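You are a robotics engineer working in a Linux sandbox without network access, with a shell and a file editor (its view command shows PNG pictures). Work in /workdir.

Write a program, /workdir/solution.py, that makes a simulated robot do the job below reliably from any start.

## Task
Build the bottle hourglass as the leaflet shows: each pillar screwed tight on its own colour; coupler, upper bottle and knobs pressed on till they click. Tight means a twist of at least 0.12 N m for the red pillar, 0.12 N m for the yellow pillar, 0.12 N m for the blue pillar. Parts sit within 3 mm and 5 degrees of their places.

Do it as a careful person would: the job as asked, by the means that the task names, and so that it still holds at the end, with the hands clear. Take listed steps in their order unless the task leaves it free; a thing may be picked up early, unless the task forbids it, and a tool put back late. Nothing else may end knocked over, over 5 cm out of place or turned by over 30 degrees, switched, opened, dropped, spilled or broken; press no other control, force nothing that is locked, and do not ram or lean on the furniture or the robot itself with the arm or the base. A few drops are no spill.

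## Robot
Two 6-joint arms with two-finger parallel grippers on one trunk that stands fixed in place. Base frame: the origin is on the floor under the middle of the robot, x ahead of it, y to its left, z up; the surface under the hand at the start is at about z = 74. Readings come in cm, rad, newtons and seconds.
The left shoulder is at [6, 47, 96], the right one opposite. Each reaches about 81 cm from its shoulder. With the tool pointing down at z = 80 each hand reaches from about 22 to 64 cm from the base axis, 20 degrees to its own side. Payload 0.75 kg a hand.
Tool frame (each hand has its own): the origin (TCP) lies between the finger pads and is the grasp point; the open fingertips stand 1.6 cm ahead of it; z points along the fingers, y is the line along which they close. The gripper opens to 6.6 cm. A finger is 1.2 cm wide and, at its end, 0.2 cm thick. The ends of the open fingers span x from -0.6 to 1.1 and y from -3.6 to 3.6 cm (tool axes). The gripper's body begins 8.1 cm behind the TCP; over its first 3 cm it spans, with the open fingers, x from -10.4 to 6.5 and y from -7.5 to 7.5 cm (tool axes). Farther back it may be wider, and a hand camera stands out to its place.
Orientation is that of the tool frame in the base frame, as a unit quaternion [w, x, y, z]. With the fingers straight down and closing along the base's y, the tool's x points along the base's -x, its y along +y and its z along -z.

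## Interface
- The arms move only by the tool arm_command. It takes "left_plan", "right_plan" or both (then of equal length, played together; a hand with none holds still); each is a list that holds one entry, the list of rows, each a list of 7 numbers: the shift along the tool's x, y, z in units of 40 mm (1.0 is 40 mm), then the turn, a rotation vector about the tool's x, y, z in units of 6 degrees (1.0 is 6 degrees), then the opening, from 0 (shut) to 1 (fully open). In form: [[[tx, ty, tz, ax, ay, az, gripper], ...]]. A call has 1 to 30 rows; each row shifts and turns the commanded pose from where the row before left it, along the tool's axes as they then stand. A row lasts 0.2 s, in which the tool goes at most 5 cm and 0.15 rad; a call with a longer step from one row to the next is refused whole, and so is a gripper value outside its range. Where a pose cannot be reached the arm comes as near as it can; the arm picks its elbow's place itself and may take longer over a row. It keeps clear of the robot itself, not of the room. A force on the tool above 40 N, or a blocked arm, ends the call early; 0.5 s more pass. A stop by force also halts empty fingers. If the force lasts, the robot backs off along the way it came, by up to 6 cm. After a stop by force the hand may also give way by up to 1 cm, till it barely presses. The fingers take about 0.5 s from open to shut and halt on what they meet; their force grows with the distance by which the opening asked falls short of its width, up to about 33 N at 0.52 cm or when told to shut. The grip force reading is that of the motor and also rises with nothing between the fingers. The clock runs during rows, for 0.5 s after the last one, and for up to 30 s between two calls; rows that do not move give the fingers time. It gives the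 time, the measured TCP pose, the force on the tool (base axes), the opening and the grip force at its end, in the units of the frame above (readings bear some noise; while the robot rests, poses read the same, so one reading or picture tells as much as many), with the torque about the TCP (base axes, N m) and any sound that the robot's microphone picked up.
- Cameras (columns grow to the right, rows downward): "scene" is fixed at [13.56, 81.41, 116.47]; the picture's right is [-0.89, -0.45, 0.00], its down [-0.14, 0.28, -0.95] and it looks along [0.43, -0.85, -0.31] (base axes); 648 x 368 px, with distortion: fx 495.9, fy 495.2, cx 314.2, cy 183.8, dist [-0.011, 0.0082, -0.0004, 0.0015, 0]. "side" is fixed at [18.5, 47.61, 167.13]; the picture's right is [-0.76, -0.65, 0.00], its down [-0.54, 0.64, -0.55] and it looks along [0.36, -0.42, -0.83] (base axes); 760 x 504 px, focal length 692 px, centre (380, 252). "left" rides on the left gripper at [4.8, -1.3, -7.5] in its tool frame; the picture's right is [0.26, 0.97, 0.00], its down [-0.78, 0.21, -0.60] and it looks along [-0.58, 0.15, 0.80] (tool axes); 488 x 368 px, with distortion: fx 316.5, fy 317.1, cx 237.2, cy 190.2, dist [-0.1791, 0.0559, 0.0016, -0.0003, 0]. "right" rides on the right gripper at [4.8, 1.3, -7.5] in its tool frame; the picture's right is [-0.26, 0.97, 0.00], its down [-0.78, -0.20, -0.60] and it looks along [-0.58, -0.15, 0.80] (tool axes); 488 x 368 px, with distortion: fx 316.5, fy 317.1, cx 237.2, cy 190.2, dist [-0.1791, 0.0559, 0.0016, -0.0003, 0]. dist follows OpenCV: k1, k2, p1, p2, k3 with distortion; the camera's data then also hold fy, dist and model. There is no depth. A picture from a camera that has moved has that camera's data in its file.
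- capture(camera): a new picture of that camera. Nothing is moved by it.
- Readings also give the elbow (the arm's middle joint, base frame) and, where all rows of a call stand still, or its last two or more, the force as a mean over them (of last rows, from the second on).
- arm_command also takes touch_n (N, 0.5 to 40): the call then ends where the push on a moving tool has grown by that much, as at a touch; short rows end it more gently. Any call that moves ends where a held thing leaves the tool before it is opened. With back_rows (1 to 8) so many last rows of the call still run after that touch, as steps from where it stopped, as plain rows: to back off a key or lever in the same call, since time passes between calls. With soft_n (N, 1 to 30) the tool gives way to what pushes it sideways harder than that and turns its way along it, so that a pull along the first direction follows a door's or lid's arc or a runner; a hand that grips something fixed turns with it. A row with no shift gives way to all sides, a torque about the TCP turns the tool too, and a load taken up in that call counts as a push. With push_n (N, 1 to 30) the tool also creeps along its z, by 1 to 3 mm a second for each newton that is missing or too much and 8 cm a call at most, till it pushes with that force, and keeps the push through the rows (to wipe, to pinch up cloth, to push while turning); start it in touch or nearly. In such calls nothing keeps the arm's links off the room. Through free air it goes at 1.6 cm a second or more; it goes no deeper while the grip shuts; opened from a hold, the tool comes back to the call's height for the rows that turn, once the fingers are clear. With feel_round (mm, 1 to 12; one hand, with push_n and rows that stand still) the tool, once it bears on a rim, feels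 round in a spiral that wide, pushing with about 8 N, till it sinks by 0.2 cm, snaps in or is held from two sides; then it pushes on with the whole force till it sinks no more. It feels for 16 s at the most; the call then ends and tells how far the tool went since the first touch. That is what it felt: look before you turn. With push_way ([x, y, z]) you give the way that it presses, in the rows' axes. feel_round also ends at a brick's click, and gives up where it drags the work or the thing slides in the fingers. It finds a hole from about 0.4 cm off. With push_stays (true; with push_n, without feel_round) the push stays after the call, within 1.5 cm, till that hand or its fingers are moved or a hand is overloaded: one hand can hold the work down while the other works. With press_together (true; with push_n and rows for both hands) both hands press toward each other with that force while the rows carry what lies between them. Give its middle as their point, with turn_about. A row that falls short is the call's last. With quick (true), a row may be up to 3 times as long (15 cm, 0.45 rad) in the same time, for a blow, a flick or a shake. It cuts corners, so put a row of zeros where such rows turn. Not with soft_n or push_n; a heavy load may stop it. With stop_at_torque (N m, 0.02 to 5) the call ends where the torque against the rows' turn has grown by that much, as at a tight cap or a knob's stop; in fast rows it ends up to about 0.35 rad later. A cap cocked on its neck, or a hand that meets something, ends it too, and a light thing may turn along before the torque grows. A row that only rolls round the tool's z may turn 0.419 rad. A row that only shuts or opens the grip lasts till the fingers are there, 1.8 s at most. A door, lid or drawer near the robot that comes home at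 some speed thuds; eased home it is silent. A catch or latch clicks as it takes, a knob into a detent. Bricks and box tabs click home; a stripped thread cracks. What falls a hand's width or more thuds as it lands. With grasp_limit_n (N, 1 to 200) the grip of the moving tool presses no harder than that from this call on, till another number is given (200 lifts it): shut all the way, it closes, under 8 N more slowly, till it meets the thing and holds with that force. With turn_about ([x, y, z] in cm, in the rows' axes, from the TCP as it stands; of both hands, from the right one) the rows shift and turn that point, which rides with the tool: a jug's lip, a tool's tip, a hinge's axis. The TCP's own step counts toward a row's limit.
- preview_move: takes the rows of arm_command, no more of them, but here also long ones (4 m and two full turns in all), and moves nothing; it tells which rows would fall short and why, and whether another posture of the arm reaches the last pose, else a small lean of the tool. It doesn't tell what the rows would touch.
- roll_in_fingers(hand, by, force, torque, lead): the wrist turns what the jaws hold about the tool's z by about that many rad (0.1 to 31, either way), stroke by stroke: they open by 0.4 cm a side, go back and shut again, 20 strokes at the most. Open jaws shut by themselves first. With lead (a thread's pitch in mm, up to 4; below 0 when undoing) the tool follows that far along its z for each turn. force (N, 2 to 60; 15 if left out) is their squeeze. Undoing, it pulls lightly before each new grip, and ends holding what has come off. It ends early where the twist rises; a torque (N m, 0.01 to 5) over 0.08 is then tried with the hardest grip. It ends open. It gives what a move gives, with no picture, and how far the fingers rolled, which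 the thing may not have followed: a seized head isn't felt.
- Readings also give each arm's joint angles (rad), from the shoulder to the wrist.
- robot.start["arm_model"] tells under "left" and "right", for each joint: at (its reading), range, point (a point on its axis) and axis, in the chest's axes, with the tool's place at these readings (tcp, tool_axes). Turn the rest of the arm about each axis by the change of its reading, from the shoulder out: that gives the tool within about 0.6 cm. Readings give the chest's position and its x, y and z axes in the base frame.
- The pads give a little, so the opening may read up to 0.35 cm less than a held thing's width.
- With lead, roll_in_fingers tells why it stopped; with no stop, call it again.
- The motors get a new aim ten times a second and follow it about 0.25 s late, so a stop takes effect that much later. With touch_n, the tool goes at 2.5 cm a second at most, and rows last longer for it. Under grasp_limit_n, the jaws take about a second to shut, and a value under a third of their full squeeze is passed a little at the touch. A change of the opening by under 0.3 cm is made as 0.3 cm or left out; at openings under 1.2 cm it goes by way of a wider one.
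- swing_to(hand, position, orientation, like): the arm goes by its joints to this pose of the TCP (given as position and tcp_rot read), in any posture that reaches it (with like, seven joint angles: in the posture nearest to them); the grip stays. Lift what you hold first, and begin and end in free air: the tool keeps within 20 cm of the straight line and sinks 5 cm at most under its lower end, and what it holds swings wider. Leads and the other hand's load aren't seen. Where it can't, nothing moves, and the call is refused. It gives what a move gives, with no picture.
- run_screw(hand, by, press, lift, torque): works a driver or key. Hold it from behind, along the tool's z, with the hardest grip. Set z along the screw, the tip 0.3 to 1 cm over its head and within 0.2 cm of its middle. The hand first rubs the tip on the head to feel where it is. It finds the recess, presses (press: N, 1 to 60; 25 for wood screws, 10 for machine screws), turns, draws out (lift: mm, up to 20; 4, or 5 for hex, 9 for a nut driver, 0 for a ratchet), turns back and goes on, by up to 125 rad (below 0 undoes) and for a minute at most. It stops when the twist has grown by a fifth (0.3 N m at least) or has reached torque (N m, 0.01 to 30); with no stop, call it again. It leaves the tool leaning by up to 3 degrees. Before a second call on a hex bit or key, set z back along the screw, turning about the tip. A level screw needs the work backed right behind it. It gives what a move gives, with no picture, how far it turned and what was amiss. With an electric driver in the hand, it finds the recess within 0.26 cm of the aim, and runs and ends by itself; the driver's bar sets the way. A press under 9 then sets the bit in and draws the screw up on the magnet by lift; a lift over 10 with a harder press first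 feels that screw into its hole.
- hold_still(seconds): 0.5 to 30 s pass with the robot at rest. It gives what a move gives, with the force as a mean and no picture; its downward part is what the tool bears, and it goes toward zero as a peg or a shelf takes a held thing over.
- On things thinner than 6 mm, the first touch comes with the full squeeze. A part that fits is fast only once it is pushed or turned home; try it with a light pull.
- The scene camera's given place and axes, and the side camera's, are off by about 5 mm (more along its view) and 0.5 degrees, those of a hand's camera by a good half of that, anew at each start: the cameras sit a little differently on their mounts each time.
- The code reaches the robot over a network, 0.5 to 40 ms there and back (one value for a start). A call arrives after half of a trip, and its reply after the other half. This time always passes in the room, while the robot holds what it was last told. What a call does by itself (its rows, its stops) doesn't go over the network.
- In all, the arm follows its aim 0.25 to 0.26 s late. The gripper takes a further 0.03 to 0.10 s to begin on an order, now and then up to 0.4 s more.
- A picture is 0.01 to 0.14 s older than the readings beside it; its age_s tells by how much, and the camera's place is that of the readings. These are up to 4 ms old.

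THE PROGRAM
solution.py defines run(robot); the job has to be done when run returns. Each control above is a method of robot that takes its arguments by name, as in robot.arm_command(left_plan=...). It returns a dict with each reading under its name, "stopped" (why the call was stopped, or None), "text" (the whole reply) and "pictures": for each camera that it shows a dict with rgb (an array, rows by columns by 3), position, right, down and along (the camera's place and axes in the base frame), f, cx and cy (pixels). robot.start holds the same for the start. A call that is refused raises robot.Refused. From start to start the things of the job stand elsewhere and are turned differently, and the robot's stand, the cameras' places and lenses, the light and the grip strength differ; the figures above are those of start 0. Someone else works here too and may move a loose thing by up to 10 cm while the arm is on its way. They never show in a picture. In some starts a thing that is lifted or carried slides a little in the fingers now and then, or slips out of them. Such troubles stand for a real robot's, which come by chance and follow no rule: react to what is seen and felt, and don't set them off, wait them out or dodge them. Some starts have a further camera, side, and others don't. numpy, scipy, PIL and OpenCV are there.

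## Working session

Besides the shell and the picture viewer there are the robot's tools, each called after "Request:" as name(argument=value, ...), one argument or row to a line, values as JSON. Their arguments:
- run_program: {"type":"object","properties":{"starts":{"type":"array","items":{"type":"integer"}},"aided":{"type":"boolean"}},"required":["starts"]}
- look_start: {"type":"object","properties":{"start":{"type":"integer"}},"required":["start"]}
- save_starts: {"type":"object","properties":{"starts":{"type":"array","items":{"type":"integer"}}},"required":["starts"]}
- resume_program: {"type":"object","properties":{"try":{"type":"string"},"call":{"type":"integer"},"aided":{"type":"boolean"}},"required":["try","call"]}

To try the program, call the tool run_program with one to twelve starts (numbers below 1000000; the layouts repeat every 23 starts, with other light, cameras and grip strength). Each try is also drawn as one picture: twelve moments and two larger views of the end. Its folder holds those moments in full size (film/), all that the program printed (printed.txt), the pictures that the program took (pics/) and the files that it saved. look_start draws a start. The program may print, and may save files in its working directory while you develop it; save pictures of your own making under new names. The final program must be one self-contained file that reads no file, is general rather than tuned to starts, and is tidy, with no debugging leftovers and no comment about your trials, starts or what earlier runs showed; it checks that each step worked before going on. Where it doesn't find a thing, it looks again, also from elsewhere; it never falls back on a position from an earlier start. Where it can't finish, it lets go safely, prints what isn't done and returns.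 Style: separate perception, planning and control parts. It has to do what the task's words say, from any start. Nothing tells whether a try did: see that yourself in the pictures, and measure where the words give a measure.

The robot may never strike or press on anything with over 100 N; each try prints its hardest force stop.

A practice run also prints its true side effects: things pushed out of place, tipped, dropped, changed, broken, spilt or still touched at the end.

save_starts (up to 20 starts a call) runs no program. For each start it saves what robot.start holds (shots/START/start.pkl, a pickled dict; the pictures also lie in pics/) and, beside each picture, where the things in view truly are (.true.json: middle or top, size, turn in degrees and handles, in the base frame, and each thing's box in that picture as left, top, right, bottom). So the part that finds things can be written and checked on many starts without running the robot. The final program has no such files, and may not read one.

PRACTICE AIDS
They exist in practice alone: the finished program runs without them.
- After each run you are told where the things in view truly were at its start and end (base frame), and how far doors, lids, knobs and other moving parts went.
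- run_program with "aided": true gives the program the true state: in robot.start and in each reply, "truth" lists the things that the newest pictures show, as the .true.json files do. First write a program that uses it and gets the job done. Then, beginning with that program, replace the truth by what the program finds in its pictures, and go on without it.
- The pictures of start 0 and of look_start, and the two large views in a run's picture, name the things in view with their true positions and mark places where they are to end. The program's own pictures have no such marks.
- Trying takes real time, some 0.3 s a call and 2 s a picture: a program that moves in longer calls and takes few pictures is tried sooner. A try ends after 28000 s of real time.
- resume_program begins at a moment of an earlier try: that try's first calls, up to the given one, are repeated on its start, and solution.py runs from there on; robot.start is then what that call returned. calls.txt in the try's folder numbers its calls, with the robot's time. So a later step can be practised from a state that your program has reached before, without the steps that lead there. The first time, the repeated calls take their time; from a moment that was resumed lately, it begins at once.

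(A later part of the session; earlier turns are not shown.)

```bash
cd /workdir && ls && ls src exp tools runs && cat mk.sh
```

```text
exp
mk.sh
pics
runs
shots
solution.py
src
start0
tools
v
exp:
base.py
cal.pkl
cal.py
cal2.py
e1.py
e2.py
e3.py
grid.py

runs:
003_start0
004_start0
005_start0
005_start1
005_start23
006_start0

src:
00_head.py
10_geometry.py
25_arm.py

tools:
crop.py
mont.py
#!/bin/bash
cat "$@" > /workdir/solution.py
```

```bash
cd /workdir && cat src/00_head.py src/10_geometry.py src/25_arm.py
```

```text
"""Builds the bottle hourglass of the leaflet with two soft-jointed arms and their hand cameras.

Lengths are in cm and angles in rad. A pose is a 4 x 4 matrix in the base frame. The file has
five parts: geometry, models of the parts and the arms, perception, planning and control; the
steps of the leaflet come last.
"""
import itertools
from dataclasses import dataclass, field

import cv2
import numpy as np
from scipy.optimize import least_squares
from scipy.spatial.transform import Rotation


# ======================================================================================
# Geometry
# ======================================================================================

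UP = np.array([0.0, 0.0, 1.0])
DEG = np.pi / 180


def unit(v):
    v = np.asarray(v, float)
    return v / (np.linalg.norm(v, axis=-1, keepdims=True) + 1e-12)


def turn(rotation_vector):
    return cv2.Rodrigues(np.asarray(rotation_vector, float))[0]


def turn_vector(matrix):
    return Rotation.from_matrix(matrix).as_rotvec()


def about_y(angle):
    c, s = np.cos(angle), np.sin(angle)
    return np.array([[c, 0, s], [0, 1, 0], [-s, 0, c]])


def about_z(angle):
    c, s = np.cos(angle), np.sin(angle)
    return np.array([[c, -s, 0], [s, c, 0], [0, 0, 1]])


def make_pose(position=(0, 0, 0), rotation=np.eye(3)):
    pose = np.eye(4)
    pose[:3, :3], pose[:3, 3] = rotation, position
    return pose


def small_pose(change):
    """The pose of a shift and a rotation vector, six numbers."""
    return make_pose(change[:3], turn(change[3:6]))


def inverse(pose):
    return make_pose(-pose[:3, :3].T @ pose[:3, 3], pose[:3, :3].T)


def transform(pose, points):
    return np.asarray(points, float) @ pose[:3, :3].T + pose[:3, 3]


def shifted(pose, shift):
    return make_pose(pose[:3, 3] + shift, pose[:3, :3])


def nudged(pose, change):
    """Shifts a pose and turns it about its own origin, both along the outer axes."""
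    return make_pose(pose[:3, 3] + change[:3], turn(change[3:6]) @ pose[:3, :3])


def difference(pose, reference):
    """The change that nudges the reference onto the pose."""
    return np.r_[pose[:3, 3] - reference[:3, 3], turn_vector(pose[:3, :3] @ reference[:3, :3].T)]


def turned_about(pose, point, rotation):
    return make_pose(point + rotation @ (pose[:3, 3] - point), rotation @ pose[:3, :3])


def aligning(source, target):
    """The least rotation that takes one unit vector to another."""
    axis = np.cross(source, target)
    if np.linalg.norm(axis) < 1e-6 and source @ target < 0:
        return turn(np.pi * unit(np.cross(source, [0.6, 0.8, 0.1])))
    return turn(unit(axis) * np.arctan2(np.linalg.norm(axis), source @ target))


def heading(vector):
    return np.arctan2(vector[1], vector[0])


def level(angle):
    return np.array([np.cos(angle), np.sin(angle), 0.0])


def wrapped(angle, period=2 * np.pi):
    return (angle + period / 2) % period - period / 2


def tilt_of(pose):
    return np.arccos(np.clip(pose[2, 2], -1, 1))


def leaning(azimuth, pitch):
    """The turn of a hand that points along an azimuth, pitched down, with its camera below."""
    return about_z(azimuth) @ about_y(np.pi / 2 + pitch)


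class ArmModel:
    """Kinematics of one arm, as its motors read it and as it truly stands.

    The true hand differs from the reading by an offset in each joint and a slight lean of the
    shoulder; the camera sits a little off its given place. These errors are calibrated.
    """

    ERROR_SPREAD = np.r_[np.array([1.2, 0.7, 0.7, 3, 3, 3]) * DEG,
                         [0.15] * 3, [0.3 * DEG] * 3, [0.3] * 3, [0.3 * DEG] * 3]
    WRIST_SINGULAR = 0.17

    def __init__(self, name, start):
        model = start["arm_model"][name]
        real = [0, 1, 3, 4, 5, 6]
        points, at = np.array(model["point"]), np.array(model["at"])
        self.name = name
        self.side = 1 if name == "left" else -1
        self.shoulder = points[1] + start["chest position"]
        self.limits = np.array(model["range"])[real].T
        self.upper = np.linalg.norm(points[3] - points[1])
        self.fore = np.linalg.norm(points[5] - points[3])
        self.hand = np.linalg.norm(model["tcp"] - points[5])
        outward = level(-self.side * at[0])
        self.crank = np.arctan2((points[3] - points[1]) @ outward, points[3][2] - points[1][2]) - at[1]
        self.mount = inverse(self.read_pose(at[real])) @ camera_pose(start["pictures"][name])
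        self.errors = np.zeros(18)

    def chain(self, q):
        """The joints' axes, the elbow, the wrist and the tool's pose."""
        waist = about_z(-self.side * q[0])
        elbow = self.shoulder + waist @ about_y(q[1] + self.crank)[:, 2] * self.upper
        forearm = waist @ about_y(q[1] + q[2])
        wrist = elbow + forearm[:, 2] * self.fore
        rolled = forearm @ about_z(-self.side * q[3])
        tool = rolled @ about_y(q[4]) @ about_z(-self.side * q[5])
        axes = np.array([-self.side * UP, waist[:, 1], waist[:, 1], -self.side * forearm[:, 2],
                         rolled[:, 1], -self.side * tool[:, 2]])
        return axes, elbow, wrist, make_pose(wrist + tool[:, 2] * self.hand, tool)

    def read_pose(self, q):
        return self.chain(q)[3]

    def jacobian(self, q):
        axes, elbow, wrist, tool = self.chain(q)
        pivots = np.array([self.shoulder, self.shoulder, elbow, wrist, wrist, wrist])
        return np.c_[np.cross(axes, tool[:3, 3] - pivots), axes].T

    def stand(self, errors):
        return make_pose(self.shoulder) @ small_pose(errors[6:12]) @ make_pose(-self.shoulder)

    def true_pose(self, q, errors=None):
        errors = self.errors if errors is None else errors
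        return self.stand(errors) @ self.read_pose(q + errors[:6])

    def true_mount(self, errors=None):
        return self.mount @ small_pose((self.errors if errors is None else errors)[12:])

    def true_camera(self, q, given, errors=None):
        """Where the camera truly is, from the place that comes with its picture."""
        errors = self.errors if errors is None else errors
        return self.true_pose(q, errors) @ inverse(self.read_pose(q)) @ given @ small_pose(errors[12:])

    def postures(self, pose, margin=0.06):
        """The joint readings, elbow up, at which the true hand has this pose."""
        pose = inverse(self.stand(self.errors)) @ pose
        reach = pose[:3, 3] - pose[:3, 2] * self.hand - self.shoulder
        span, a, b = np.linalg.norm(reach), self.upper, self.fore
        if not 15 < span < a + b - 0.35:
            return []
        azimuth, slope = heading(reach), np.arctan2(np.hypot(*reach[:2]), reach[2])
        upper = slope - np.arccos((a * a + span * span - b * b) / (2 * a * span)) - self.crank
        fore = slope + np.arccos((b * b + span * span - a * a) / (2 * b * span))
        wrist = (about_z(azimuth) @ about_y(fore)).T @ pose[:3, :3]
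        found = []
        for sign in (1, -1):
            q = np.array([-self.side * azimuth, upper, fore - upper,
                          -self.side * np.arctan2(sign * wrist[1, 2], sign * wrist[0, 2]),
                          sign * np.arccos(np.clip(wrist[2, 2], -1, 1)),
                          -self.side * np.arctan2(sign * wrist[2, 1], -sign * wrist[2, 0])]) - self.errors[:6]
            if self.within_limits(q, margin):
                found.append(q)
        return found

    def within_limits(self, q, margin=0.06):
        return bool(np.all(q > self.limits[0] + margin) and np.all(q < self.limits[1] - margin))

    def nearest_posture(self, pose, like):
        return min(self.postures(pose), key=lambda q: np.abs(q - like).sum(), default=None)

    def gravity_torques(self, q):
        """The torque of the arm's weight about each joint, N m."""
        axes, elbow, wrist, tool = self.chain(q)
        hand, forearm, upper = 6.0 * tool[:3, 2], 1.3 * (wrist - elbow), 2.0 * (elbow - self.shoulder)
        levers = np.array([hand * 0, hand + forearm + upper, hand + forearm, hand, hand, hand])
        return 0.098 * np.sum(axes * np.cross(levers, -UP), axis=1)


def camera_pose(picture):
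    u, _, vt = np.linalg.svd(np.c_[picture["right"], picture["down"], picture["along"]])
    return make_pose(picture["position"], u @ vt)
```

```bash
cd /workdir && cat exp/base.py exp/cal.py && cat shots/0/pics/000_side.true.json | head -c 5000
```

```text
import numpy as np, cv2, time, pickle
from scipy.spatial.transform import Rotation as Rot
np.set_printoptions(precision=2,suppress=True,linewidth=200)
def q2R(q): return Rot.from_quat([q[1],q[2],q[3],q[0]]).as_matrix()
def R2q(R):
    q=Rot.from_matrix(R).as_quat(); return [float(q[3]),float(q[0]),float(q[1]),float(q[2])]
def rv(v): return Rot.from_rotvec(v).as_matrix()
def unit(v): v=np.array(v,float); return v/np.linalg.norm(v)
def frame(z,x):
    z=unit(z); x=np.array(x,float); x=unit(x-z*(x@z)); return np.c_[x,np.cross(z,x),z]
DOWN=frame([0,0,-1],[-1,0,0])
def pose(r,h): return np.array(r[h+'_position'],float), q2R(r[h+'_tcp_rot'])
def rows_between(p0,R0,p1,R1,g,step=3.0,astep=0.12,n=None):
    w=Rot.from_matrix(R0.T@R1).as_rotvec()
    n=n or int(max(1,np.ceil(np.linalg.norm(p1-p0)/step),np.ceil(np.linalg.norm(w)/astep)))
    rows=[];R=R0
    for i in range(n):
        d=R.T@(p1-p0)/n
        rows.append([*map(float,d/4),*map(float,np.degrees(w/n)/6),float(g)]); R=R@rv(w/n)
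    return rows
def look_pose(h,cam_pos,target,up=(0,0,1)):
    s=1 if h=='left' else -1
    C=np.c_[[0.26*s,0.97,0],[-0.78,0.21*s,-0.6],[-0.58,0.15*s,0.8]]
    u,_,vt=np.linalg.svd(C);C=u@vt
    z=unit(np.array(target,float)-cam_pos); d=-np.array(up,float); d=unit(d-z*(d@z))
    W=np.c_[np.cross(d,z),d,z]; R=W@C.T
    return np.array(cam_pos,float)-R@np.array([4.8,-1.3*s,-7.5]),R
SIDE={'left':1,'right':-1}
def Ry(a): c,s=np.cos(a),np.sin(a); return np.array([[c,0,s],[0,1,0],[-s,0,c]])
def Rz(a): c,s=np.cos(a),np.sin(a); return np.array([[c,-s,0],[s,c,0],[0,0,1]])
LO=np.array([-3.054,-1.815,0.035,-3.054,-1.8326,-3.054]);HI=np.array([3.054,1.2217,3.1067,3.054,2.199,3.054])
def fk(h,q):
    s=SIDE[h]; A=Rz(-s*q[0]); S=np.array([6,47.*s,96])
    E=S+A@Ry(q[1]+0.1963)@[0,0,30.58]; F=A@Ry(q[1]+q[2]); W=E+F@[0,0,30.]
    R=F@Rz(-s*q[3])@Ry(q[4])@Rz(-s*q[5]); return W+R[:,2]*19.97,R
def ik(h,p,R):
    s=SIDE[h]; w=p-R[:,2]*19.97-[6,47.*s,96]; d=np.linalg.norm(w); a,b=30.58,30.
    if d>a+b-0.01: return []
    az=np.arctan2(w[1],w[0]); t=np.arctan2(np.hypot(w[0],w[1]),w[2])
    u=t-np.arccos((a*a+d*d-b*b)/(2*a*d)); f=t+np.arccos((b*b+d*d-a*a)/(2*b*d))
    M=(Rz(az)@Ry(f)).T@R; out=[]
    for sg in (1,-1):
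        q5=sg*np.arccos(np.clip(M[2,2],-1,1)); q4=np.arctan2(sg*M[1,2],sg*M[0,2]); q6=np.arctan2(sg*M[2,1],-sg*M[2,0])
        q=np.array([-s*az,u-0.1963,f-u+0.1963,-s*q4,q5,-s*q6])
        if (q>=LO).all() and (q<=HI).all(): out.append(q)
    return out
def q6(r,h): return np.delete(np.array(r[h+'_joint angles'],float),2)
def q7(q): return [float(x) for x in np.insert(q,2,0)]
def lean(h,p,pitch,daz=0,roll=0):
    az=np.arctan2(p[1]-47*SIDE[h],p[0]-6)+np.radians(daz)
    return Rz(az)@Ry(np.radians(90+pitch))@Rz(np.radians(roll))
def swing(robot,h,p,R):
    p=np.array(p,float); qs=ik(h,p,R)
    if not qs: print('no ik',p); return None
    q=min(qs,key=lambda q:abs(q[3])+0.3*abs(q[5]))
    try: r=robot.swing_to(hand=h,position=list(map(float,p)),orientation=R2q(R),like=q7(q))
    except robot.Refused as e: print('refused',p,e); return None
    print('swing',p,pose(r,h)[0]-p,q6(r,h),r['stopped'],r['t']); return r
exec(open('exp/base.py').read())
from scipy.optimize import least_squares
from scipy.ndimage import map_coordinates
import sys; sys.path.insert(0,'tools'); from mont import mont
def T4(R,p): T=np.eye(4);T[:3,:3]=R;T[:3,3]=p;return T
def camT(pic):
    M=np.c_[pic['right'],pic['down'],pic['along']];u,_,vt=np.linalg.svd(M);return T4(u@vt,pic['position'])
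def proj(pic,Pc):
    x=Pc[...,0]/Pc[...,2];y=Pc[...,1]/Pc[...,2];k1,k2,p1,p2,_=pic.get('dist',np.zeros(5));r=x*x+y*y;f=1+k1*r+k2*r*r
    return np.stack([pic['f']*(x*f+2*p1*x*y+p2*(r+2*x*x))+pic['cx'],pic.get('fy',pic['f'])*(y*f+p1*(r+2*y*y)+2*p2*x*y)+pic['cy']],-1)
def ap(T,P): return P@T[:3,:3].T+T[:3,3]
def dT(x): return T4(rv(x[3:6]),x[:3])
inv=np.linalg.inv
def rings(pic):
    hsv=cv2.cvtColor(cv2.GaussianBlur(pic['rgb'],(0,0),1),cv2.COLOR_RGB2HSV).astype(int);H,S,V=hsv[...,0],hsv[...,1],hsv[...,2]
    out={}
    for n,m in dict(red=((H<5)|(H>170))&(S>100)&(V>110),yellow=(H>19)&(H<35)&(S>110)&(V>140),blue=(H>105)&(H<135)&(S>70)).items():
        cs,_=cv2.findContours(m.astype(np.uint8),cv2.RETR_EXTERNAL,cv2.CHAIN_APPROX_NONE);o=[]
        for c in cs:
            if len(c)<25: continue
            e=cv2.fitEllipse(c);a=cv2.contourArea(c)
            if abs(a/(np.pi*e[1][0]*e[1][1]/4+1e-9)-1)<0.04: o.append(np.array(e[0]))
        out[n]=o
    return out
G0=dict(R=5.6,ring=1.45,brass=0.55,hole=0.38,mid=0.7,rim=7.79)
def circles(g):
    cs=[(0,0,g['mid']),(0,0,g['rim'])]
    for k in range(3):
        a=k*2*np.pi/3
        cs+=[(g['R']*np.cos(a),g['R']*np.sin(a),g[n]) for n in('ring','hole')]
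    return cs
def samples(g,n=(20,90,36,14,36,14,36,14)):
    P=[];Tn=[]
    for (x,y,r),m in zip(circles(g),n):
        a=np.arange(m)*2*np.pi/m;P.append(np.c_[x+r*np.cos(a),y+r*np.sin(a),0*a]);Tn.append(np.c_[-np.sin(a),np.cos(a),0*a])
    return np.vstack(P),np.vstack(Tn)
def measure(pic,img,Tcb,P,Tn,w):
    uv=proj(pic,ap(Tcb,P));t=proj(pic,ap(Tcb,P+0.01*Tn))-uv;t/=np.linalg.norm(t,axis=1)[:,None];n=np.c_[t[:,1],-t[:,0]]
    o=np.arange(-w-1,w+1.01,0.5);pts=(uv[:,None]+o[None,:,None]*n[:,None]).astype(np.float32)
    pr=cv2.remap(img,pts[...,0],pts[...,1],cv2.INTER_CUBIC);g=np.linalg.norm(pr[:,2:]-pr[:,:-2],axis=2);o=o[1:-1]
    k=(g*np.exp(-(o/w)**2))[:,1:-1].argmax(1)+1;i=np.arange(len(k));a,b,c=g[i,k-1],g[i,k],g[i,k+1]
    off=o[k]+0.25*(a-c)/np.minimum(a-2*b+c,-1e-6)
    dark=(pr.max(2).min(1)<55)&(np.hypot(P[:,0],P[:,1])>7.5)
    ok=(b>=a)&(b>=c)&(b>5)&(uv[:,0]>5)&(uv[:,0]<482)&(uv[:,1]>5)&(uv[:,1]<362)&~dark
    return uv+off[:,None]*n,n,ok
def fitfoot(pic,Tcb,g):
    img=cv2.GaussianBlur(pic['rgb'].astype(np.float32),(0,0),0.7);P,Tn=samples(g)
    for w in (5,4,3,2,2):
        m,n,ok=measure(pic,img,Tcb,P,Tn,w)
        f=lambda x:((proj(pic,ap(Tcb@dT(x),P[ok]))-m[ok])*n[ok]).sum(1)
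        s=least_squares(f,np.zeros(6),loss='cauchy',f_scale=w/5);Tcb=Tcb@dT(s.x)
    return Tcb,(m,n,ok),s.fun
def init(pic,foot,order):
    import itertools
    rs=rings(pic);Tc=camT(pic);best=None
    K=np.array([[pic['f'],0,pic['cx']],[0,pic['fy'],pic['cy']],[0,0,1]])
    P=np.array([[5.6*np.cos(k*2*np.pi/3),5.6*np.sin(k*2*np.pi/3),0] for k in range(3)])
    for uv in itertools.product(*[rs[n] for n in order]):
        n,rr,tt=cv2.solveP3P(P,np.array(uv),K,pic['dist'],cv2.SOLVEPNP_AP3P)
        for r,t in zip(rr,tt):
            T=T4(rv(r.ravel()),t.ravel());W=Tc@T;e=np.linalg.norm(W[:3,3]-foot)+20*np.linalg.norm(W[:3,2]-[0,0,1])
            if e<9 and(best is None or e<best[0]): best=(e,T)
if __name__=='__main__':
    D=[];ims=[]
    for s in [0,1,23]:
        d=pickle.load(open(f'runs/005_start{s}/log.pkl','rb'));ft=[t for t in d['truth'] if 'foot' in t['name']][0];foot=np.array(ft['centre'])+[0,0,1.1]
        for e in d['log']:
            if e['pic'] is None: continue
            for order in (['red','yellow','blue'],):
                T=init(e['pic'],foot,order)
            if T is None: continue
            T,ms,res=fitfoot(e['pic'],T,G0);e.update(T=T,s=s,foot=foot,yaw=ft['yaw'],ms=ms);D.append(e)
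    print(len(D)); g=dict(G0); keys=[k for k in g if k not in('brass','R')]
    for it in range(3):
        A=[]
        for e in D[::3]:
            m,n,ok=e['ms']
            def f(x):
                gg=dict(g);gg.update({k:g[k]+x[6+i] for i,k in enumerate(keys)});P,_=samples(gg)
                return ((proj(e['pic'],ap(e['T']@dT(x),P[ok]))-m[ok])*n[ok]).sum(1)
            A.append(least_squares(f,np.zeros(6+len(keys)),loss='cauchy',f_scale=0.4).x[6:])
        for i,k in enumerate(keys): g[k]+=np.median(A,0)[i]
        print(g)
        for e in D: e['T'],e['ms'],res=fitfoot(e['pic'],e['T'],g);e['res']=np.median(abs(res));e['n']=(abs(res)<0.5).sum()
    print(np.percentile([e['res'] for e in D],[10,50,90]))
    for e in D[::9]:
        W=camT(e['pic'])@e['T'];print(e['s'],e['h'],W[:3,3]-e['foot'],np.degrees(Rot.from_matrix(W[:3,:3]@Rz(-np.radians(e['yaw']))).as_rotvec()),e['n'])
    pickle.dump((D,g),open('exp/cal.pkl','wb'))
{"time_s": 0.0, "things": [{"name": "hourglass foot", "centre": [48.5, -2.0, 75.1], "size": [15.4, 15.6, 2.2], "yaw": -175.0, "tilt": 0, "foot_top_z": [74.0, 76.2], "box": [386, 233, 477, 320]}, {"name": "brass collar", "centre": [55.7, 34.2, 75.0], "size": [2.0, 2.0, 0.8], "yaw": -33.0, "tilt": 0, "foot_top_z": [74.6, 75.4], "box": [226, 411, 241, 427]}, {"name": "brass collar", "centre": [52.1, 29.6, 75.0], "size": [2.0, 2.0, 0.8], "yaw": 156.0, "tilt": 0, "foot_top_z": [74.6, 75.4], "box": [268, 403, 283, 419]}, {"name": "brass collar", "centre": [59.3, 28.3, 75.0], "size": [2.0, 2.0, 0.8], "yaw": 40.0, "tilt": 0, "foot_top_z": [74.6, 75.4], "box": [239, 366, 254, 381]}, {"name": "three-armed yoke", "centre": [51.6, 18.5, 76.0], "size": [12.4, 10.9, 1.0], "yaw": 90.0, "tilt": 0, "foot_top_z": [75.5, 76.5], "box": [278, 306, 363, 381]}, {"name":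 "cork cup", "centre": [56.2, -39.0, 75.7], "size": [5.4, 5.4, 2.3], "yaw": 158.0, "tilt": 0, "foot_top_z": [74.6, 76.9], "box": [512, 104, 544, 131]}, {"name": "cork cup", "centre": [44.2, -34.7, 75.7], "size": [5.4, 5.4, 2.3], "yaw": -88.0, "tilt": 180, "foot_top_z": [74.6, 76.9], "box": [555, 153, 588, 182]}, {"name": "sand-filled mini bottle", "centre": [58.0, -21.0, 79.1], "size": [4.4, 4.4, 9.0], "yaw": -74.0, "tilt": 0, "foot_top_z": [74.6, 83.6], "box": [447, 137, 475, 186]}, {"name": "red pillar", "centre": [65.0, 24.0, 86.0], "size": [2.2, 2.2, 22.7], "yaw": -90.0, "tilt": 0, "foot_top_z": [74.7, 97.4], "box": [207, 242, 244, 327]}, {"name": "ball knob", "centre": [60.5, 20.6, 75.7], "size": [2.2, 2.1, 2.3], "yaw": -84.0, "tilt": 0, "foot_top_z": [74.6, 76.9], "box": [271, 322, 286, 337]}, {"name": "yellow pillar", "centre": [65.0, 16.0, 86.0], "size": [2.2, 2.2, 22.7], "yaw": -90.0, "tilt": 0, "foot_top_z": [74.7, 97.4], "box": [254, 203, 283, 291]}, {"name": "ball knob", "centre": [39.0, 24.1, 75.1], "size": [2.2, 2.1, 2.3], "yaw": 58.0, "tilt": 0, "foot_top_z": [74.0, 76.3], "box": [365, 432, 381, 450]}, {"name": "blue pillar", "centre": [65.0, 32.0, 86.0], "size": [2.2, 2.2, 22.7], "yaw": -90.0, "tilt": 0, "foot_top_z": [74.7, 97.4], "box": [156, 285, 203, 366]}, {"name": "ball knob", "centre": [64.8, 38.4, 75.1], "size": [2.2, 2.1, 2.3], "yaw": -118.0, "tilt": 0, "foot_top_z": [74.0, 76.3], "box": [157, 392, 174, 409]}, {"name": "neck coupler", "centre": [64.7, -35.6, 76.1], "size": [2.8, 2.8, 3.0], "yaw": -172.0, "tilt": 0, "foot_top_z": [74.6, 77.6]}, {"name": "empty mini bottle", "centre": [60.6, -29.7, 79.1], "size": [4.4, 4.4, 9.0], "yaw": -83.0, "tilt": 0, "foot_top_z": [74.6, 83.6], "box": [467, 97, 496, 145]}]}
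```

View /workdir/start0/pics/000_side.png

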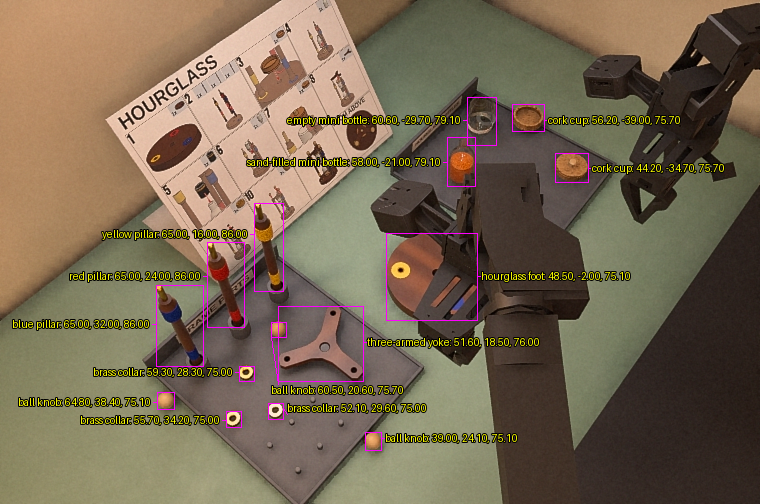

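View /workdir/start0/pics/000_scene.png

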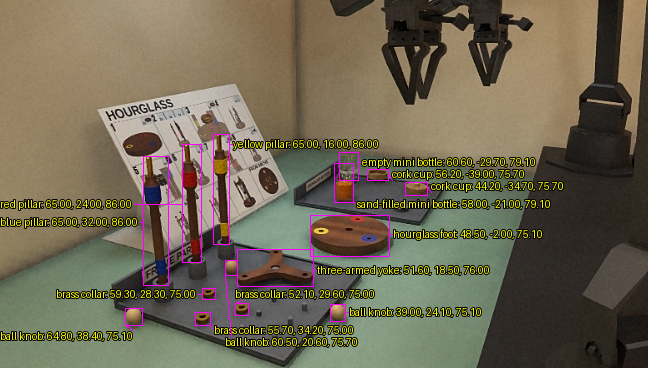

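```bash
cd /workdir && cat exp/cal2.py exp/grid.py exp/e3.py tools/mont.py tools/crop.py; ls runs/006_start0 runs/006_start0/pics | head -60
```

```text
__name__='x'
exec(open('exp/cal.py').read())
D,g=pickle.load(open('exp/cal.pkl','rb'));D=[e for e in D if e['n']>130]
def grav(h,q):
    s=SIDE[h]; A=Rz(-s*q[0]); S=np.array([6,47.*s,96]); E=S+A@Ry(q[1]+0.1963)@[0,0,30.58]; F=A@Ry(q[1]+q[2]); W=E+F@[0,0,30.]
    G=F@Rz(-s*q[3]); R=G@Ry(q[4])@Rz(-s*q[5])
    ax=[np.array([0,0,-s]),A[:,1],A[:,1],-s*F[:,2],G[:,1],-s*R[:,2]]; g=np.array([0,0,-1.])
    vec=[((E-S)*2.0,2),((W-E)*1.3,3),(R[:,2]*6,6),(R[:,0]*-0.5,6)]
    return np.array([sum(ax[j]@np.cross(v,g) if j<n else 0 for v,n in vec) for j in range(6)])*0.098
for e in D:
    h=e['h'];e['q']=q=q6(e['r'],h);e['tool']=T4(*pose(e['r'],h)[::-1]);e['mount']=inv(e['tool'])@camT(e['pic']);e['g']=grav(h,q)
    e['lag']=min(ik(h,*e['cmd']),key=lambda x:abs(x-q).max())-q
    e['fk']=T4(*fk(h,q)[::-1])
PR=dict(off=[1]*6,cam=[0.25]*3+[12]*3,flex=[2]*6,play=[5]*6,lag=[.1]*6,gain=[3]*6,base=[.3]*3+[10]*3,sin=[3]*6,cos=[3]*6)
def run(s,names,show=True):
    E=[e for e in D if e['s']==s];n=len(names)
    def f(x,raw=False):
        F=T4(Rz(x[2]+np.radians(E[0]['yaw']+90)),E[0]['foot']+[x[0],x[1],0]);out=[]
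        for e in E:
            v=dict(zip(names,x[3:].reshape(2,n,6)[int(e['h']=='left')]));z=np.zeros(6)
            dq=v.get('off',z)+v.get('flex',z)*e['g']+v.get('play',z)*np.tanh(e['g']/0.1)+v.get('lag',z)*e['lag']+v.get('sin',z)*np.sin(e['q'])+v.get('cos',z)*np.cos(e['q'])+v.get('gain',z)*e['q']
            B=dT(v.get('base',z));S=T4(np.eye(3),[6,47*SIDE[e['h']],96])
            C=S@B@inv(S)@T4(*fk(e['h'],e['q']+dq)[::-1])@e['mount']@dT(v.get('cam',z))
            W=C@e['T'];out.append(np.r_[W[:3,3]-F[:3,3],Rot.from_matrix(W[:3,:3]@F[:3,:3].T).as_rotvec()*25])
        out=np.array(out)
        return out if raw else np.r_[out.ravel(),x[:2]*1.5,x[2]*5,x[3:]*np.tile(np.concatenate([PR[k] for k in names]),2)]
    r=least_squares(f,np.zeros(3+12*n),loss='soft_l1',f_scale=0.2);o=f(r.x,True)
    print(s,names,len(E),'rms cm',o[:,:3].std(0),'deg',np.degrees(o[:,3:].std(0)/25),r.x[:3])
    if show:
      for i,h in enumerate(['right','left']):
        for k,v in zip(names,r.x[3:].reshape(2,n,6)[i]): print('   ',h,k,np.r_[v[:3],np.degrees(v[3:])] if k in('cam','base') else np.degrees(v) if k not in ('lag','gain') else v)
    return o

for s in [0,1,23]:
    run(s,['off','cam']);run(s,['off','cam','flex'],True);run(s,['off','cam','flex','base'],False);run(s,['off','cam','flex','lag'],s==0)
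__name__='x'
exec(open('exp/cal2.py').read().split('for s in [0,1,23]')[0].replace("    return o\n","    return r.x\n"))
names=['off','cam','base'];X=run(0,names,False)
def calib(h,q):
    v=dict(zip(names,X[3:].reshape(2,3,6)[int(h=='left')]));S=T4(np.eye(3),[6,47*SIDE[h],96])
    return S@dT(v['base'])@inv(S)@T4(*fk(h,q+v['off'])[::-1]),dT(v['cam'])
MOUNT=dict(left=T4(rv([-0.5438,-0.4191,1.2643]),[4.7937,-1.2784,-7.5358]),right=T4(rv([-0.4476,-0.5825,1.7595]),[4.8074,1.281,-7.4191]))
def truecam(h,pic,q):
    T,M=calib(h,q);return T@inv(T4(*fk(h,q)[::-1]))@camT(pic)@M
def plane(pic,C,o,ex,ey,xr,yr,ppc,step=1):
    xs=np.arange(xr[0],xr[1],1/ppc);ys=np.arange(yr[1],yr[0],-1/ppc);P=o+xs[None,:,None]*ex+ys[:,None,None]*ey
    Pc=ap(inv(C),P);uv=proj(pic,Pc).astype(np.float32);uv[(np.hypot(Pc[...,0],Pc[...,1])>1.3*Pc[...,2])]=-9
    im=cv2.remap(np.ascontiguousarray(pic['rgb'][...,::-1]),uv[...,0],uv[...,1],cv2.INTER_CUBIC);im=(255*(im/255.)**0.65).astype(np.uint8);ov=im.copy()
    for x in np.arange(np.ceil(xr[0]/step)*step,xr[1],step):
        u=int(round((x-xr[0])*ppc));cv2.line(ov,(u,0),(u,2000),(255,255,0),1);cv2.putText(im,'%g'%x,(u+2,12),0,0.4,(0,0,255),1)
    for y in np.arange(np.ceil(yr[0]/step)*step,yr[1],step):
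        u=int(round((yr[1]-y)*ppc));cv2.line(ov,(0,u),(2000,u),(255,255,0),1);cv2.putText(im,'%g'%y,(2,u-2),0,0.4,(0,0,255),1)
    return cv2.addWeighted(im,0.7,ov,0.3,0)
def run(robot):
    log=[];rng=np.random.default_rng(1)
    def clean(r): return {k:v for k,v in r.items() if k not in('pictures','text','truth')}
    def go(h,q0,q1,n,hold=0,g=1):
        rows=[]
        for i in range(n):
            rows+=rows_between(*fk(h,q0+(q1-q0)*i/n),*fk(h,q0+(q1-q0)*(i+1)/n),g,n=1)
        return robot.arm_command(**{h+'_plan':[rows+[[0,0,0,0,0,0,g]]*hold]})
    import builtins; pr=builtins.print; builtins.print=lambda *a,**k:None
    swing(robot,'right',[25,-50,110],DOWN)
    h='left'
    for p,pitch,daz in [([33,2,95],20,0),([33,2,93],88,0),([33,2,88],45,30),([45,25,84],75,0),([58,22,104],35,0),([30,30,84],85,0),([50,3,86],50,-20),([35,5,102],60,20)]:
        p=np.array(p,float);R=lean(h,p,pitch,daz)
        if not swing(robot,h,p,R): continue
        q=min(ik(h,p,R),key=lambda q:abs(q[3])+0.3*abs(q[5]))
        for k in range(4):
            if k%2==0: d=rng.choice([-1,1],6)
            else: d=-d
            q1=q+d*0.05; r=go(h,q,q1,5); q=q1; log.append(dict(q=q,d=d,kind='big',r=clean(r)))
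            if k>=2:
                r=robot.hold_still(seconds=1.0); log.append(dict(q=q,d=d,kind='hold',r=clean(r)))
                for j in range(3):
                    q1=q+d*0.002; r=go(h,q,q1,1); q=q1; log.append(dict(q=q,d=d,kind='small',r=clean(r)))
    # gripper pictures
    pics=[]
    p=np.array([33,8,96.])
    for g in (1,0):
      for yaw in (0,90):
        R=Rz(np.radians(-30+yaw))@DOWN
        swing(robot,'left',p,R); r=robot.arm_command(left_plan=[[[0,0,0,0,0,0,g]]*4])
        pc,Rc=look_pose('right',np.array([48,-18,104.]),p+[0,0,8],up=(0,0,-1))
        r=swing(robot,'right',pc,Rc) or r;r=robot.hold_still(seconds=0.5)
        pics.append(dict(r=clean(r),pic=robot.capture(camera='right')['pictures']['right'],own=robot.capture(camera='left')['pictures']['left']))
    for g in (0.15,0.33,0.66,0.85):
        r=robot.arm_command(left_plan=[[[0,0,0,0,0,0,g]]*4]); pics.append(dict(r=clean(r),g=g,own=robot.capture(camera='left')['pictures']['left']))
    swing(robot,'left',[25,50,110],DOWN)
    for p,yaw in (([30,-15,105],180),([30,-15,105],0)):
        r=swing(robot,'right',p,Rz(np.radians(yaw))@DOWN);r=robot.hold_still(seconds=0.5);pics.append(dict(r=clean(r),pic=robot.capture(camera='right')['pictures']['right']))
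    pickle.dump(dict(log=log,pics=pics),open('log.pkl','wb'))
import sys,cv2,numpy as np
def mont(ims,cols,out=None,labels=None):
    h=max(i.shape[0] for i in ims); w=max(i.shape[1] for i in ims)
    rows=(len(ims)+cols-1)//cols
    M=np.zeros((rows*h,cols*w,3),np.uint8)
    for k,i in enumerate(ims):
        r,c=divmod(k,cols); M[r*h:r*h+i.shape[0],c*w:c*w+i.shape[1]]=i
        if labels: cv2.putText(M,str(labels[k]),(c*w+3,r*h+14),0,0.5,(0,255,255),1)
    if out: cv2.imwrite(out,M)
    return M
if __name__=='__main__':
    out,cols,s=sys.argv[1],int(sys.argv[2]),float(sys.argv[3]); fs=sys.argv[4:]
    mont([cv2.resize(cv2.imread(f),None,fx=s,fy=s,interpolation=cv2.INTER_AREA if s<1 else cv2.INTER_CUBIC) for f in fs],cols,out,[f.split('/')[-1][:-4] if 'shots' not in f else f.split('/')[1] for f in fs])
import sys,cv2
def crop(src,x0,y0,x1,y1,s,out):
    im=cv2.imread(src)[y0:y1,x0:x1]
    cv2.imwrite(out,cv2.resize(im,None,fx=s,fy=s,interpolation=cv2.INTER_CUBIC))
if __name__=='__main__':
    a=sys.argv
    crop(a[1],*map(int,a[2:6]),float(a[6]),a[7])
runs/006_start0:
calls.txt
film
film.png
log.pkl
pics
printed.txt
solution.py

runs/006_start0/pics:
000_left.json
000_left.png
000_right.json
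000_right.png
000_scene.json
000_scene.png
000_side.json
000_side.png
133_right.json
133_right.png
134_left.json
134_left.png
139_right.json
139_right.png
140_left.json
140_left.png
146_right.json
146_right.png
147_left.json
147_left.png
153_right.json
153_right.png
154_left.json
154_left.png
156_left.json
156_left.png
158_left.json
158_left.png
160_left.json
160_left.png
162_left.json
162_left.png
167_right.json
167_right.png
170_right.json
170_right.png
```

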